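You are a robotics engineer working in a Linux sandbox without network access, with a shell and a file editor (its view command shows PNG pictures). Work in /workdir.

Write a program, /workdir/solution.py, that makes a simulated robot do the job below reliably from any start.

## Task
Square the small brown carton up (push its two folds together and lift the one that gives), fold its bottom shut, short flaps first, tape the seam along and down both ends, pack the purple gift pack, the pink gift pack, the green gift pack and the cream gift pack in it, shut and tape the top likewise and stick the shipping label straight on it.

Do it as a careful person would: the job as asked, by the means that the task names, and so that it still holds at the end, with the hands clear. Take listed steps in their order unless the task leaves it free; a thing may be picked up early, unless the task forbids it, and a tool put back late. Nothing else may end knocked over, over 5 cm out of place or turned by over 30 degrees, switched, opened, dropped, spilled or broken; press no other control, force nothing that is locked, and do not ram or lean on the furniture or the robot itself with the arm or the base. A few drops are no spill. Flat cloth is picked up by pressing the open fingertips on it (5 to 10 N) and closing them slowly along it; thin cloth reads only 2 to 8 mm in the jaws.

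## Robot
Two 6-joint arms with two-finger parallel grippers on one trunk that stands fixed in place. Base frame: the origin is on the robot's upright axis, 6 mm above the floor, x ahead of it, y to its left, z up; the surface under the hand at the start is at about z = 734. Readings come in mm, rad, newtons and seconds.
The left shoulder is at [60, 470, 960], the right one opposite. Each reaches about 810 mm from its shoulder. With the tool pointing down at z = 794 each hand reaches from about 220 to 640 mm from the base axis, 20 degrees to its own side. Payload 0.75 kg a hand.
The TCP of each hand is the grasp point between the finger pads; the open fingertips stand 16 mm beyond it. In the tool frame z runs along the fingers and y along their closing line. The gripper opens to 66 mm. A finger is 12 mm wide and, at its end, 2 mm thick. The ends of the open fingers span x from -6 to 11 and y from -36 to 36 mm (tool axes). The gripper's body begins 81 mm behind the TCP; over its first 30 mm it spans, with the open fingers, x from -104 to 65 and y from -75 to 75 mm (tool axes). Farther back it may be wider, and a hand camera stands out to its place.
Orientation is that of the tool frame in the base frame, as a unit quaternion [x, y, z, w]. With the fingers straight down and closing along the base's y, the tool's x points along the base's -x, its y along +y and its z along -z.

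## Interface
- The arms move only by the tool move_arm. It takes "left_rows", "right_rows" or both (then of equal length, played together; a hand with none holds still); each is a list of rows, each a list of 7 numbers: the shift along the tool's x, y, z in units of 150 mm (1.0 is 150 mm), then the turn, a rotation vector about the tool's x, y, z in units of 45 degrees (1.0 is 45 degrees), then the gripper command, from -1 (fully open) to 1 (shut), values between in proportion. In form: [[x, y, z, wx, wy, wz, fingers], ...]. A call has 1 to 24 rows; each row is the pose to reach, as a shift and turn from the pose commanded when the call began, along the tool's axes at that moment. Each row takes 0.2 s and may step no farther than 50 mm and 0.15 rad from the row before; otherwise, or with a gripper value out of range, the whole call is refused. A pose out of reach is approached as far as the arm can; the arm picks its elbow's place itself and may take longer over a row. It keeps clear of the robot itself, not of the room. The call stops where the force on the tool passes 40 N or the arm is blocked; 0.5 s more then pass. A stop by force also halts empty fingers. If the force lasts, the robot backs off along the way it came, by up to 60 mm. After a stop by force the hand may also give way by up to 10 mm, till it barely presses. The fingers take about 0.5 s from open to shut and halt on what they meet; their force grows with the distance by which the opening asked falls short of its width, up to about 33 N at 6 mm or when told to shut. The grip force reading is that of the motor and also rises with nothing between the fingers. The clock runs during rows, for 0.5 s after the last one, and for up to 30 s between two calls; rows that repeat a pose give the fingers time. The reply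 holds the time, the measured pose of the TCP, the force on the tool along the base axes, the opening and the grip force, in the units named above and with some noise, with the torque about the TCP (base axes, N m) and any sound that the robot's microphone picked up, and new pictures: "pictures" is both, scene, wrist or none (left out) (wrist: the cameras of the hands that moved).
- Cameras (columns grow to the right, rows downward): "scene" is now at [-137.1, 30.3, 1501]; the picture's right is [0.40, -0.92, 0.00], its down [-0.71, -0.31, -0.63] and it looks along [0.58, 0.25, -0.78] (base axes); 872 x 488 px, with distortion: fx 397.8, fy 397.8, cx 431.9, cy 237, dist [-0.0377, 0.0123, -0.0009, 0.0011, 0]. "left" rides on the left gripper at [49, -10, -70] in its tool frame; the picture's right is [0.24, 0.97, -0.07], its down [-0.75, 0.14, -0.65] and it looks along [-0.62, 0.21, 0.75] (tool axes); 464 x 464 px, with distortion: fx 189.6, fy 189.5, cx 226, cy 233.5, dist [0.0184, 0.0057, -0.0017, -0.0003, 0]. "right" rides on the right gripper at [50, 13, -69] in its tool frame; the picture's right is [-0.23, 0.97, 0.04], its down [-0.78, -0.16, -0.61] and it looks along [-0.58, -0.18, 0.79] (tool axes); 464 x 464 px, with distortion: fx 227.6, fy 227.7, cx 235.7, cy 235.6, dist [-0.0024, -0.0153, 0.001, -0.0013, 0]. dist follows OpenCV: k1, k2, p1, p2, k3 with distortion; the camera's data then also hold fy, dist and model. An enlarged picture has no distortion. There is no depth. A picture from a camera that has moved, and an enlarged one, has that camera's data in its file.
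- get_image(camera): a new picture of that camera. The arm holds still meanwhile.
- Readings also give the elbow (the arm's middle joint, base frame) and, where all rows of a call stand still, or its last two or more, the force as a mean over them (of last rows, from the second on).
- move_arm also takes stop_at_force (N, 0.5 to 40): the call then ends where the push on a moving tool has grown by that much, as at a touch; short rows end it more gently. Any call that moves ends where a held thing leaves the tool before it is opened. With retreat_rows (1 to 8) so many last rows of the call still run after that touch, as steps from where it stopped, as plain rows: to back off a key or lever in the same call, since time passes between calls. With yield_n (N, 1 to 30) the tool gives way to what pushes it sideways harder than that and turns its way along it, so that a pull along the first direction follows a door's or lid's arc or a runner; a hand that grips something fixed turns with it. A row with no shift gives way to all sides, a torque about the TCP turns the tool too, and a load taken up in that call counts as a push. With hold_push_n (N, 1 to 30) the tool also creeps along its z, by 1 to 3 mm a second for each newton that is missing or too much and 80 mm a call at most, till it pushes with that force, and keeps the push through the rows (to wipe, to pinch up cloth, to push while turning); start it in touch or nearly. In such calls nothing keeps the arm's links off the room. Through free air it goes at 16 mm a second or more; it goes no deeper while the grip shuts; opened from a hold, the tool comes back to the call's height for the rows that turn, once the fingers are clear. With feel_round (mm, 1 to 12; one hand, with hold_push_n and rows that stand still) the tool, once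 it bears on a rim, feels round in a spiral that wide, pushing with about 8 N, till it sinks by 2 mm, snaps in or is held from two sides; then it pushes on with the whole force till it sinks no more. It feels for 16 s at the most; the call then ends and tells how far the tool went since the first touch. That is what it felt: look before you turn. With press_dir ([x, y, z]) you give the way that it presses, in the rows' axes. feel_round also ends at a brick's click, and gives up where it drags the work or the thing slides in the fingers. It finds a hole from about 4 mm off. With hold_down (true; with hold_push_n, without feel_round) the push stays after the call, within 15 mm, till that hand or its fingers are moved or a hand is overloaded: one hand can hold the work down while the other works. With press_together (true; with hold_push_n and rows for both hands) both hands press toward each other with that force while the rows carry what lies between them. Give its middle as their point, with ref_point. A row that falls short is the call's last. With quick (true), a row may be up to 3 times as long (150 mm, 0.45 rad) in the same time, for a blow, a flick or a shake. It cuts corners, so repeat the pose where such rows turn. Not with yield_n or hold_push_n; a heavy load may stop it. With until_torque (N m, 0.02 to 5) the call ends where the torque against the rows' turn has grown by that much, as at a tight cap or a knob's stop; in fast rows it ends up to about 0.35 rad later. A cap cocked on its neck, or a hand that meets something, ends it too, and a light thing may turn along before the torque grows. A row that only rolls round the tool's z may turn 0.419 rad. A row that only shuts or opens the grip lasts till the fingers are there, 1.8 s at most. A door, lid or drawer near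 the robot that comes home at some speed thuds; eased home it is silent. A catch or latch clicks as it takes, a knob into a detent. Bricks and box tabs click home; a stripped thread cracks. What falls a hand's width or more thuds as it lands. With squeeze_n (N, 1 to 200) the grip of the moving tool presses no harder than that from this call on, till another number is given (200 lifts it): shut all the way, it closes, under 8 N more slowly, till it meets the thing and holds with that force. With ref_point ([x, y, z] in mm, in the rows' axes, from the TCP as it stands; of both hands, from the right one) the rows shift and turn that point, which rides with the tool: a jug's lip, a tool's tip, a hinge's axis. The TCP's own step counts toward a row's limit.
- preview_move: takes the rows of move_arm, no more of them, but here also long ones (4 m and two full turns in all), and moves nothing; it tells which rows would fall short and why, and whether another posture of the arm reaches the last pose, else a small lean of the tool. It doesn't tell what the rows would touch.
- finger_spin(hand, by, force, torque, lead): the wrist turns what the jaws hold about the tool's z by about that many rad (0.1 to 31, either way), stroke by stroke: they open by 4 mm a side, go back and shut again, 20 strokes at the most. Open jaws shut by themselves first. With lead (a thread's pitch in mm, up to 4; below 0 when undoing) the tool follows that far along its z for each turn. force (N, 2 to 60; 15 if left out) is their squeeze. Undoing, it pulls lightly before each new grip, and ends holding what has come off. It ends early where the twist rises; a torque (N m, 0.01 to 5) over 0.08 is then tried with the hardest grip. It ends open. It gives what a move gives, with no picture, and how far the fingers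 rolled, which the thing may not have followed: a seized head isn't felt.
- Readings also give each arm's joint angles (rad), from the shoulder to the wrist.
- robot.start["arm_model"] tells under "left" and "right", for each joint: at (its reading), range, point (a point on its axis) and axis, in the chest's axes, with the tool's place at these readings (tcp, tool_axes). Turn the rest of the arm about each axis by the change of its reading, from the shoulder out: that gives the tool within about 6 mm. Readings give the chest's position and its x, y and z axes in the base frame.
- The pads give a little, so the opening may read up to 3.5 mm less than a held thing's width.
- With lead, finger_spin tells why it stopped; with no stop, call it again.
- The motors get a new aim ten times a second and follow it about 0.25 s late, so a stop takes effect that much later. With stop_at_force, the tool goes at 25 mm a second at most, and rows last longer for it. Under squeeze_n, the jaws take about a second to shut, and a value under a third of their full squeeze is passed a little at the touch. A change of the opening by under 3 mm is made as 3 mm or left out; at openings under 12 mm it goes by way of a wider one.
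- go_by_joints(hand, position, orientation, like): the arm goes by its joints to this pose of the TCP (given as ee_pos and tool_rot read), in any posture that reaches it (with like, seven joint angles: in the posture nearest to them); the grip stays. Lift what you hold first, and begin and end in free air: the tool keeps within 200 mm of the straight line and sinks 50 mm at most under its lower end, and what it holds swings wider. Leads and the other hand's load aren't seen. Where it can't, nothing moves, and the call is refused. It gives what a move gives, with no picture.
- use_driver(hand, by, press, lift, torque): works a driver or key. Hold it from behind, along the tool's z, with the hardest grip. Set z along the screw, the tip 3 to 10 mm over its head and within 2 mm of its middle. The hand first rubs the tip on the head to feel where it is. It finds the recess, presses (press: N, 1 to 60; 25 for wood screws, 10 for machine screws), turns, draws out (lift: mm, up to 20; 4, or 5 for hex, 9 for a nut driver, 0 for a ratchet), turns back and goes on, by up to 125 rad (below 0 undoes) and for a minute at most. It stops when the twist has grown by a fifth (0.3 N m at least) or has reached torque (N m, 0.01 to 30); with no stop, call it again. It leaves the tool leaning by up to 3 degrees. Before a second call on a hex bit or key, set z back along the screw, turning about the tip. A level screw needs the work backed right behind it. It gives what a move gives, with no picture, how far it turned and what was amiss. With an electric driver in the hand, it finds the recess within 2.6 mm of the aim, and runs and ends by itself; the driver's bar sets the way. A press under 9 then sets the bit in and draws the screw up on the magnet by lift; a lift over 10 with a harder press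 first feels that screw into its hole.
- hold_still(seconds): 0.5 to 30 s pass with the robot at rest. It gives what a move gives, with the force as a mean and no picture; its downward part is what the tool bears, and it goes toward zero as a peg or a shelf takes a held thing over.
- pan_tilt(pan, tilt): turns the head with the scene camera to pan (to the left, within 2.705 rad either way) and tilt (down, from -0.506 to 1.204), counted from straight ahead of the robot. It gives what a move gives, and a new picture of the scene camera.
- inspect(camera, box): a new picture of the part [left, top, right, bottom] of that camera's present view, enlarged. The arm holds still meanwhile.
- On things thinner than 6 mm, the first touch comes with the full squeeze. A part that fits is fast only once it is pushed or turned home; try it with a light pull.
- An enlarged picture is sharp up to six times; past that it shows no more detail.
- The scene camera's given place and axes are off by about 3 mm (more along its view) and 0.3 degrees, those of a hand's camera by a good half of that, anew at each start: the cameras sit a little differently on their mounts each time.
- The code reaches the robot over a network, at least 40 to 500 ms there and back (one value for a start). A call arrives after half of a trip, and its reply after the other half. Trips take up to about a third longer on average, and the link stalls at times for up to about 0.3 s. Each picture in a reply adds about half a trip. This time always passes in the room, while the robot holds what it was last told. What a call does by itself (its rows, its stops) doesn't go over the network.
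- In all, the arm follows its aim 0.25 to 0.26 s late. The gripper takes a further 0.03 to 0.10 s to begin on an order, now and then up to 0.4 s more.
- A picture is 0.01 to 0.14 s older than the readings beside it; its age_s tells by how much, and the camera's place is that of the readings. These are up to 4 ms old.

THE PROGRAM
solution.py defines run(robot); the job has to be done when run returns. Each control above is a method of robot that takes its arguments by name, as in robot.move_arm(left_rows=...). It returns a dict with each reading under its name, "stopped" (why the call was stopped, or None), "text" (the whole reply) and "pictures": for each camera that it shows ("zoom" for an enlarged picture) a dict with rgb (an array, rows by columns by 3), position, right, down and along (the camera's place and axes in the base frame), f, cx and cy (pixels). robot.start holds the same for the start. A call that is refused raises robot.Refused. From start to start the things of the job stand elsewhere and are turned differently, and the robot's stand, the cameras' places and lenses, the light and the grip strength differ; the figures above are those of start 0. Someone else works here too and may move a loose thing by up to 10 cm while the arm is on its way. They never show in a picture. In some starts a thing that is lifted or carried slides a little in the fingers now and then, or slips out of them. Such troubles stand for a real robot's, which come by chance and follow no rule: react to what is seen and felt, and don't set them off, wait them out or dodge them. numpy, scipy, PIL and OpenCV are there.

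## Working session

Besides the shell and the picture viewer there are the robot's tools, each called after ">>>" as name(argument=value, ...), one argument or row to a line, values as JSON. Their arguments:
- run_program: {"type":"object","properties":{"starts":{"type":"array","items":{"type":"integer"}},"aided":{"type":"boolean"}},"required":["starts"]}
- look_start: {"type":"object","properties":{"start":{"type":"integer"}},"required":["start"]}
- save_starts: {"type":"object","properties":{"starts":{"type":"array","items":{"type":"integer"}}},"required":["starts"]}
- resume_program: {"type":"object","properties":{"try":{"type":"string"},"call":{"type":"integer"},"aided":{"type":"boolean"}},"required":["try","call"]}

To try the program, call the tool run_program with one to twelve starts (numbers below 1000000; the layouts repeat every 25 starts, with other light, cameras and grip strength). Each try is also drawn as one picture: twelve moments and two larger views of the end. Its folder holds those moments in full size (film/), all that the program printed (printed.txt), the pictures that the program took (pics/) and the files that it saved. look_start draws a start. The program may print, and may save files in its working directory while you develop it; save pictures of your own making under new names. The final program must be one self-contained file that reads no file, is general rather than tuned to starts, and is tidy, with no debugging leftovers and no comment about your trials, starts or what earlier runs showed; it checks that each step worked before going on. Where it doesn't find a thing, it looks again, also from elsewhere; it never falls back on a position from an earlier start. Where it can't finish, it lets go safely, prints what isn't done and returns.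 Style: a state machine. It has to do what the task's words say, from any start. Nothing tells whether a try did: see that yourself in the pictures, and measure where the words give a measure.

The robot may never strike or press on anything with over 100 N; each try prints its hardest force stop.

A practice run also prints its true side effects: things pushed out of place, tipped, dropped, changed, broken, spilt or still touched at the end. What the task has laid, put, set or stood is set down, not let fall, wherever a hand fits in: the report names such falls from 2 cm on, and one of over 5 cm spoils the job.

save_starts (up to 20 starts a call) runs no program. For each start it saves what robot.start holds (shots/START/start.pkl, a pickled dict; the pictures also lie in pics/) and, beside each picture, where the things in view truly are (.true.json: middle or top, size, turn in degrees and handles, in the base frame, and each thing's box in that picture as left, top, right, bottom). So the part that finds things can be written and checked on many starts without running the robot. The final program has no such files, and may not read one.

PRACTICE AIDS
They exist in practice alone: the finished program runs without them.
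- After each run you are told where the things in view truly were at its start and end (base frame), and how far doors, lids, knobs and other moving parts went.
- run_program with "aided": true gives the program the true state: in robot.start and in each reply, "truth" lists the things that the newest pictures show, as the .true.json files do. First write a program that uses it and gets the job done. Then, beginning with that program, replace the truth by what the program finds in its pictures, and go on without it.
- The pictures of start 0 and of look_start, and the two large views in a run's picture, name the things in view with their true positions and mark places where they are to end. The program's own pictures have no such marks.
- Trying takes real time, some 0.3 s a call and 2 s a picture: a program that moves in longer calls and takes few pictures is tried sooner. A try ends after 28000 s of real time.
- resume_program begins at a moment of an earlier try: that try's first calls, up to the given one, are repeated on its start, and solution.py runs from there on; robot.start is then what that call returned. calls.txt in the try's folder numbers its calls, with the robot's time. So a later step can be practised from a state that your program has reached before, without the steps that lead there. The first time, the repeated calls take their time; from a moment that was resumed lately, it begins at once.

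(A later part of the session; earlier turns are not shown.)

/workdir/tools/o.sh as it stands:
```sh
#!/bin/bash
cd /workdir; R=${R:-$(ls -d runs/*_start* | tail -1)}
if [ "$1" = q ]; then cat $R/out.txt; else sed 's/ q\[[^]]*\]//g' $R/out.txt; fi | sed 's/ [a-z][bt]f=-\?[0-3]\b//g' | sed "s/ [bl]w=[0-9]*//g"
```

>>> resume_program(
  try="048_start1",
  call=86,
  aided=true,
)

```text
start 1: the program ran to its end; ended at 159 s after 10 calls; force stops 0; side effects: order carton back bottom is still touched; order carton front bottom is still touched; picture: runs/051_start1/film.png
truly, at the start (base frame, mm): small brown carton middle [378.0, 60.0, 737.0], turned -99.0 degrees; purple gift pack middle [364.0, 347.0, 752.0], turned -127.0 degrees; small brown carton inside top [334.0, 67.0, 824.0], turned -99.0 degrees; pink gift pack middle [479.0, 327.0, 752.0], turned -82.0 degrees; green gift pack middle [597.0, 325.0, 752.0], turned -115.0 degrees; cream gift pack middle [710.0, 328.0, 752.0], turned -96.0 degrees; shipping label middle [672.0, -265.0, 811.0], turned -93.0 degrees; small brown carton back wall middle [352.0, -108.0, 747.0], turned to 178.0 degrees (shut 90.0, open 0.0); small brown carton back bottom flap middle [260.0, -94.0, 747.0], turned to 0.0 degrees (shut 90.0, open 0.0); small brown carton back top flap middle [445.0, -122.0, 747.0], turned to 0.0 degrees (shut 90.0, open 0.0); small brown carton left wall middle [383.0, 95.0, 744.0], turned to 2.0 degrees (shut 90.0, open 0.0); small brown carton front bottom flap middle [285.0, 74.0, 737.0], turned to 0.0 degrees (shut 90.0, open 0.0); small brown carton front top flap middle [471.0, 46.0, 737.0], turned to 0.0 degrees (shut 90.0, open 0.0); small brown carton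 left bottom flap middle [294.0, 108.0, 744.0], turned to 0.0 degrees (shut 90.0, open 0.0); small brown carton left top flap middle [472.0, 81.0, 744.0], turned to 0.0 degrees (shut 90.0, open 0.0); red tape gun middle [443.0, -438.0, 765.0], turned 4.0 degrees
truly, at the end (base frame, mm): small brown carton middle [404.0, -174.0, 868.0], turned 0.0 degrees; purple gift pack middle [364.0, 347.0, 752.0], turned -127.0 degrees; small brown carton inside top [403.0, -88.0, 915.0], turned 0.0 degrees; pink gift pack middle [479.0, 327.0, 752.0], turned -82.0 degrees; green gift pack middle [597.0, 325.0, 752.0], turned -115.0 degrees; cream gift pack middle [710.0, 328.0, 752.0], turned -96.0 degrees; shipping label middle [672.0, -265.0, 811.0], turned -93.0 degrees; small brown carton back bottom flap middle [409.0, -15.0, 964.0], turned to 16.8 degrees (shut 90.0, open 0.0); small brown carton front bottom flap middle [403.0, -132.0, 919.0], turned to 90.3 degrees (shut 90.0, open 0.0); small brown carton left bottom flap middle [328.0, -91.0, 917.0], turned to 90.0 degrees (shut 90.0, open 0.0); small brown carton right bottom flap middle [485.0, -86.0, 917.0], turned to 90.0 degrees (shut 90.0, open 0.0); small brown carton left wall middle [284.0, -88.0, 870.0], turned to 87.7 degrees (shut 90.0, open 0.0); small brown carton back wall middle [409.0, -1.0, 872.0], turned to 92.3 degrees (shut 90.0, open 0.0); small brown carton right wall middle [528.0, -86.0, 870.0], turned to 87.7 degrees (shut 90.0, open 0.0); small brown carton front top flap middle [404.0, -159.0, 776.0], turned to 17.5 degrees (shut 90.0, open 0.0); small brown carton left top flap middle [284.0, -86.0, 780.0], turned to -0.0 degrees (shut 90.0, open 0.0)
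truly, parts that move: small brown carton back wall turns from 90 (shut) to 0 (open) degrees: 178 at the start, 92.3 to 178 on the way, 92.3 at the end; small brown carton back bottom flap turns from 90 (shut) to 0 (open) degrees: 0 at the start, -0.9 to 16.8 on the way, 16.8 at the end; small brown carton back top flap turns from 90 (shut) to 0 (open) degrees: 0 at the start, 0 to 2 on the way, 2 at the end; small brown carton left wall turns from 90 (shut) to 0 (open) degrees: 2 at the start, 2 to 87.7 on the way, 87.7 at the end; small brown carton front bottom flap turns from 90 (shut) to 0 (open) degrees: 0 at the start, 0 to 90.3 on the way, 90.3 at the end; small brown carton front top flap turns from 90 (shut) to 0 (open) degrees: 0 at the start, 0 to 17.5 on the way, 17.5 at the end; small brown carton left bottom flap turns from 90 (shut) to 0 (open) degrees: 0 at the start, 0 to 90 on the way, 90 at the end; small brown carton left top flap turns from 90 (shut) to 0 (open) degrees: 0 at the start, 0 to 0 on the way, -0 at the end
```

```bash
cd /workdir && tools/o.sh
```

```text
#92  l p[370,47,914] e[-1,5,-8] F[-4,3,3] w65.9 | r p[375,-93,940] e[3,7,4] F[2,0,20] w65.9
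#93 TRUTH [ [403,-149,872] yaw 0.0 tilt 90] fbf=90 lbf=90 rbf=90 rw=88
#95  l p[374,-2,985] e[4,8,-6] F[-3,10,2] w65.9 | r p[375,-94,936] e[4,6,0] F[-2,-2,22] w65.9
#96 TRUTH [ [404,-174,868] yaw 0.0 tilt 89] bbf=17 fbf=90 ftf=17 lbf=90 rbf=90 rw=88
Traceback (most recent call last):
  File "/workdir/dev/h.py", line 55, in run
    try: f(s)
         ~^^^
  File "solution.py", line 4, in f
    longs(s); takegun(s,vec(520,-200,980)); gshow(s); s.snap(vec(408,-55,872))
    ~~~~~^^^
  File "/workdir/dev/x.py", line 358, in longs
    assert s.move({L:[PL(15,70),PL(30,70),PL(45,70)]},mm=5); s.show(); s.snap(M); assert flap(s,'back '+end)>25
                                                                                         ^^^^^^^^^^^^^^^^^^^^^^
AssertionError
```

```bash
cd /workdir && ls
```

```text
dev
pics
runs
shots
solution.py
src
start0
tools
v
```

```bash
cd /workdir && cat src/a_geometry.py src/b_arms.py
```

```text
import math
import re

import cv2
import numpy as np
from scipy import ndimage
from scipy.optimize import least_squares
from scipy.spatial.transform import Rotation

X, Y, Z = np.eye(3)
OPEN, SHUT = -1.0, 1.0


# ---------------------------------------------------------------- geometry

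def vec(*values):
    return np.array(values, float)


def unit(v):
    v = np.asarray(v, float)
    return v / np.linalg.norm(v, axis=-1, keepdims=True)


def cos(degrees):
    return math.cos(math.radians(degrees))


def sin(degrees):
    return math.sin(math.radians(degrees))


def heading(v):
    return math.degrees(math.atan2(v[1], v[0]))


def wrapped(angle, period=360.0):
    return (angle + period / 2) % period - period / 2


def turn(axis, degrees):
    return from_rotvec(unit(axis) * math.radians(degrees))


def from_rotvec(v):
    return cv2.Rodrigues(np.asarray(v, float))[0]


def rotvec(matrix):
    return Rotation.from_matrix(matrix).as_rotvec()


def aim(z, x=None, y=None):
    """Axes with the given z, and with x or y as near as can be to the given one."""
    z = unit(z)
    if x is None:
        x = np.cross(y, z)
    x = unit(x - z * (z @ x))
    return np.column_stack([x, np.cross(z, x), z])


class Pose:
    """A frame: its origin p (mm) and its axes, the columns of R."""

    def __init__(self, p=(0, 0, 0), R=None):
        self.p = np.array(p, float)
        self.R = np.eye(3) if R is None else np.array(R, float)

    @staticmethod
    def placing(local, at, R):
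        """The frame with axes R whose point `local` lies at `at`."""
        return Pose(at - R @ np.asarray(local, float), R)

    def __matmul__(self, other):
        if isinstance(other, Pose):
            return Pose(self.p + self.R @ other.p, self.R @ other.R)
        return np.asarray(other, float) @ self.R.T + self.p

    def inverse(self):
        return Pose(-self.R.T @ self.p, self.R.T)

    def shifted(self, by):
        return Pose(self.p + by, self.R)

    def turned(self, axis, degrees, about=None):
        about = self.p if about is None else about
        R = turn(axis, degrees)
        return Pose(about + R @ (self.p - about), R @ self.R)

    def toward(self, other, part):
        return Pose(self.p + part * (other.p - self.p),
                    self.R @ from_rotvec(part * rotvec(self.R.T @ other.R)))

    def gap(self, other):
        """Distance (mm) and angle (rad) to another frame."""
        return np.linalg.norm(other.p - self.p), np.linalg.norm(rotvec(self.R.T @ other.R))


# ---------------------------------------------------------------- arms

class Trouble(Exception):
    """A step did not work."""


class Arm:
    """One arm: its kinematics, the zero errors and the lag of its joints, and its commanded pose."""

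    UPPER, FORE, HAND, CROOK = 305.8, 300.0, 199.7, 0.1959
    LOW = vec(-3.05, -1.81, 0.22, -3.05, -1.83, -3.05)
    HIGH = vec(3.05, 1.22, 3.10, 3.05, 2.19, 3.05)
    LAG = vec(0.004, 0.001, 0.001, 0.004, 0.005, 0.004)
    SOFT = vec(0.0, 5.5, 3.0, 15.0, 10.0, 40.0) * 1e-6
    load = 0.0

    def __init__(self, side, reply):
        self.side = side
        sign = -1.0 if side == "left" else 1.0
        self.signs = vec(sign, 1, 1, sign, 1, sign)
        self.shoulder = vec(60, -470 * sign, 960)
        self.zero = np.zeros(6)
        self.grip = OPEN
        self.read(reply)
        self.command = self.reading

    def read(self, reply):
        quaternion = reply[self.side + "_tool_rot"]
        self.reading = Pose(reply[self.side + "_ee_pos"], Rotation.from_quat(quaternion).as_matrix())
        self.motors = self.solve(self.reading, np.delete(reply[self.side + "_joint angles"], 2))
        self.force = np.array(reply[self.side + "_force"])
        self.torque = np.array(reply[self.side + "_wrist_torque"])
        self.width = reply[self.side + "_width"]

    @property
    def joints(self):
        return self.motors + self.zero

    @property
    def pose(self):
        return self.forward(self.joints)

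    def chain(self, joints):
        """The frames of the upper arm, the forearm, the wrist and the tool."""
        q = joints * self.signs
        waist = from_rotvec(Z * q[0])
        upper = Pose(self.shoulder, waist @ from_rotvec(Y * (q[1] + self.CROOK)))
        fore = Pose(upper @ (0, 0, self.UPPER), waist @ from_rotvec(Y * (q[1] + q[2])) @ from_rotvec(Z * q[3]))
        wrist = fore @ Pose((0, 0, self.FORE), from_rotvec(Y * q[4]))
        return upper, fore, wrist, wrist @ Pose((0, 0, self.HAND), from_rotvec(Z * q[5]))

    def forward(self, joints):
        return self.chain(joints)[-1]

    def droop(self, joints):
        """How far the joints sag under the arm's weight and its load, and how far friction holds them back."""
        upper, fore, wrist, tool = self.chain(joints)
        axes = np.array([Z, upper.R[:, 1], upper.R[:, 1], fore.R[:, 2], fore.R[:, 1], tool.R[:, 2]])
        origins = np.array([upper.p, upper.p, fore.p, wrist.p, wrist.p, wrist.p])

        def levers(point):
            return np.cross(axes, point - origins)[:, 2] * self.signs * self.SOFT

        own = (4.5 * levers(wrist.p) + 3.6 * levers(tool.p)) * vec(1, 1, 0.8, 0.2, 0.2, 0)
        held = self.load * levers(tool @ (-60, 0, 20))
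        return 0.85 * own + held, self.LAG + 0.9 * np.abs(own) + 0.25 * np.abs(held)

    def postures(self, pose):
        """The joint angles for a pose, with the wrist bent either way."""
        w = pose.p - self.HAND * pose.R[:, 2] - self.shoulder
        a, b = self.UPPER, self.FORE
        bend = math.acos(np.clip((w @ w - a * a - b * b) / (2 * a * b), -1, 1))
        lean = math.atan2(math.hypot(w[0], w[1]), w[2]) - math.atan2(b * math.sin(bend), a + b * math.cos(bend))
        base = [math.atan2(w[1], w[0]), lean - self.CROOK, bend + self.CROOK]
        M = (from_rotvec(Z * base[0]) @ from_rotvec(Y * (lean + bend))).T @ pose.R
        wrist = vec(math.atan2(M[1, 2], M[0, 2]), math.acos(np.clip(M[2, 2], -1, 1)), math.atan2(M[2, 1], -M[2, 0]))
        flipped = wrapped(vec(wrist[0] + math.pi, -wrist[1], wrist[2] + math.pi), 2 * math.pi)
        return [np.r_[base, q] * self.signs for q in (wrist, flipped)]

    def solve(self, pose, near):
        """The joint angles for a pose, in the posture nearest to `near`."""
        both = [near + wrapped(q - near, 2 * math.pi) for q in self.postures(pose)]
        return min(both, key=lambda q: np.abs(q - near).sum())

    def leeway(self, way, joints):
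        """How far (rad) the joints stay from their ends on a way that begins with these angles."""
        track = [joints]
        for a, b in zip(way, way[1:]):
            count = math.ceil((np.array(a.gap(b)) / (30.0, 0.12)).max())
            for k in range(count):
                track.append(self.solve(a.toward(b, (k + 1) / count), track[-1]))
        track = np.array(track) - self.zero
        jerk = np.abs(np.diff(track, axis=0)).max(initial=0.0)
        return min((track - self.LOW).min(), (self.HIGH - track).min(), 0.9 - jerk)

    def best(self, ways):
        """Of several ways, the one that suits the arm best, the posture to begin in, and its leeway."""
        options = [(way, q, self.leeway(way, q)) for way in ways for q in self.postures(way[0])]
        return max(options, key=lambda o: min(o[2], 0.25) - 0.01 * np.abs(o[1] - self.joints).sum())

    def commands(self, poses):
        """Poses to command so that the lagging joints pass through the given ones."""
        q = self.joints
        lead = self.solve(self.command, self.motors) - self.motors
        out = []
        for pose in poses:
            step = self.solve(pose, q) - q
            q = q + step
            sag, lag = self.droop(q)
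            full = sag + np.sign(step) * lag
            lead = sag + (lead - sag) * np.exp(-np.abs(step).max() / 0.08)
            span = np.where((full - lead) * step > 0, 0.004, 0.05)
            lead = lead + (full - lead) * (1 - np.exp(-np.abs(step) / span))
            out.append(self.forward(q - self.zero + lead))
        return out

    def rows(self, commands, grips):
        back = self.command.inverse()
        steps = [back @ pose for pose in commands]
        return [[*(s.p / 150).tolist(), *(rotvec(s.R) / (math.pi / 4)).tolist(), float(g)] for s, g in zip(steps, grips)]

    def halted(self, on_line, commands):
        """Work out what is commanded after a stop."""
        self.command = self.reading
        if on_line and len(commands) > 1:
            along = commands[-1].p - commands[-2].p
            part = (self.reading.p - commands[-1].p) @ along / max(along @ along, 1e-6)
            self.command = commands[-1].shifted(part * along)


class Rig:
    """The robot's controls, in terms of poses in the base frame."""

    def __init__(self, robot):
        self.robot = robot
        self.left, self.right = Arm("left", robot.start), Arm("right", robot.start)
        self.arms = {"left": self.left, "right": self.right}
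        self.scene = robot.start["pictures"].get("scene")

    def call(self, name, **arguments):
        reply = getattr(self.robot, name)(**arguments)
        if "left_ee_pos" in reply:
            self.left.read(reply)
            self.right.read(reply)
        self.scene = reply.get("pictures", {}).get("scene", self.scene)
        return reply

    def move(self, ways, mm=35.0, rad=0.12, grip=None, **options):
        """Move arms through their lists of poses, in step. False if the move was stopped."""
        ways = {arm: [arm.pose] + (way if isinstance(way, list) else [way]) for arm, way in ways.items()}
        tracks = {arm: [] for arm in ways}
        for leg in range(len(next(iter(ways.values()))) - 1):
            gaps = np.array([way[leg].gap(way[leg + 1]) for way in ways.values()])
            count = max(1, math.ceil((gaps / (mm, rad)).max()))
            for arm, way in ways.items():
                tracks[arm] += [way[leg].toward(way[leg + 1], (k + 1) / count) for k in range(count)]
        if grip is not None:
            for arm in ways:
                arm.grip = grip
        return self.play({arm: arm.commands(track) for arm, track in tracks.items()}, **options)

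    def play(self, commands, ease=None, carrying=False, **options):
        """Send commanded poses as rows, split so that no row and no call is too long."""
        last = {arm: arm.command for arm in commands}
        rows = []
        for poses in zip(*commands.values()):
            poses = dict(zip(commands, poses))
            count = math.ceil((np.array([last[a].gap(poses[a]) for a in poses]) / (45.0, 0.14)).max()) or 1
            rows += [{a: last[a].toward(poses[a], (k + 1) / count) for a in poses} for k in range(count)]
            last = poses
        while rows:
            part, arguments = rows[:24], {}
            for arm in commands:
                grips = np.linspace(arm.grip, arm.grip if ease is None else ease, len(rows) + 1)[1:25]
                arguments[arm.side + "_rows"] = arm.rows([row[arm] for row in part], grips)
                arm.grip = grips[-1]
            reply = self.call("move_arm", **arguments, **options)
            why = reply["stopped"] or ""
            if why or "out of reach" in reply["text"]:
                done = int(next(iter(re.findall(r"in row (\d+)", why)), len(part)))
                for arm in self.arms.values():
                    arm.halted("row's line" in why, [arm.command] + [row[arm] for row in part[:done] if arm in row])
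                if carrying or "left the tool" not in why:
                    return False
                rest = rows[done:] or rows[-1:]
                return self.play({arm: [row[arm] for row in rest] for arm in commands}, ease, **options)
            for arm in commands:
                arm.command = part[-1][arm]
            rows = rows[24:]
        return True

    def settle(self, goals, within=1.5, tries=3):
        """Correct what is left between the arms and their goals."""
        for _ in range(tries):
            off = {arm: goal for arm, goal in goals.items() if arm.pose.gap(goal)[0] > within}
            if off:
                self.move(off)

    def fingers(self, arm, grip, **options):
        arm.grip = grip
        self.play({arm: [arm.command] * 2}, **options)

    def swing(self, arm, joints):
        """Go by the joints, through free air."""
        pose = arm.forward(joints - arm.zero)
        reply = self.call("go_by_joints", hand=arm.side, position=pose.p.tolist(),
                          orientation=Rotation.from_matrix(pose.R).as_quat().tolist(),
                          like=np.insert(joints - arm.zero, 2, 0.0).tolist())
        arm.command = arm.reading if reply["stopped"] else pose

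    def begin(self, arm, *ways):
        """Swing to the beginning of the way that suits the arm best, and give that way."""
        way, joints, leeway = arm.best(ways)
        if leeway < 0:
            raise Trouble(f"the {arm.side} hand does not reach there")
        self.swing(arm, joints)
        return way

    def touch(self, arm, by, force=10.0):
        """Go slowly until the tool meets something firm. True if it did."""
        return not self.move({arm: arm.pose.shifted(by)}, mm=3.0, stop_at_force=force)
```

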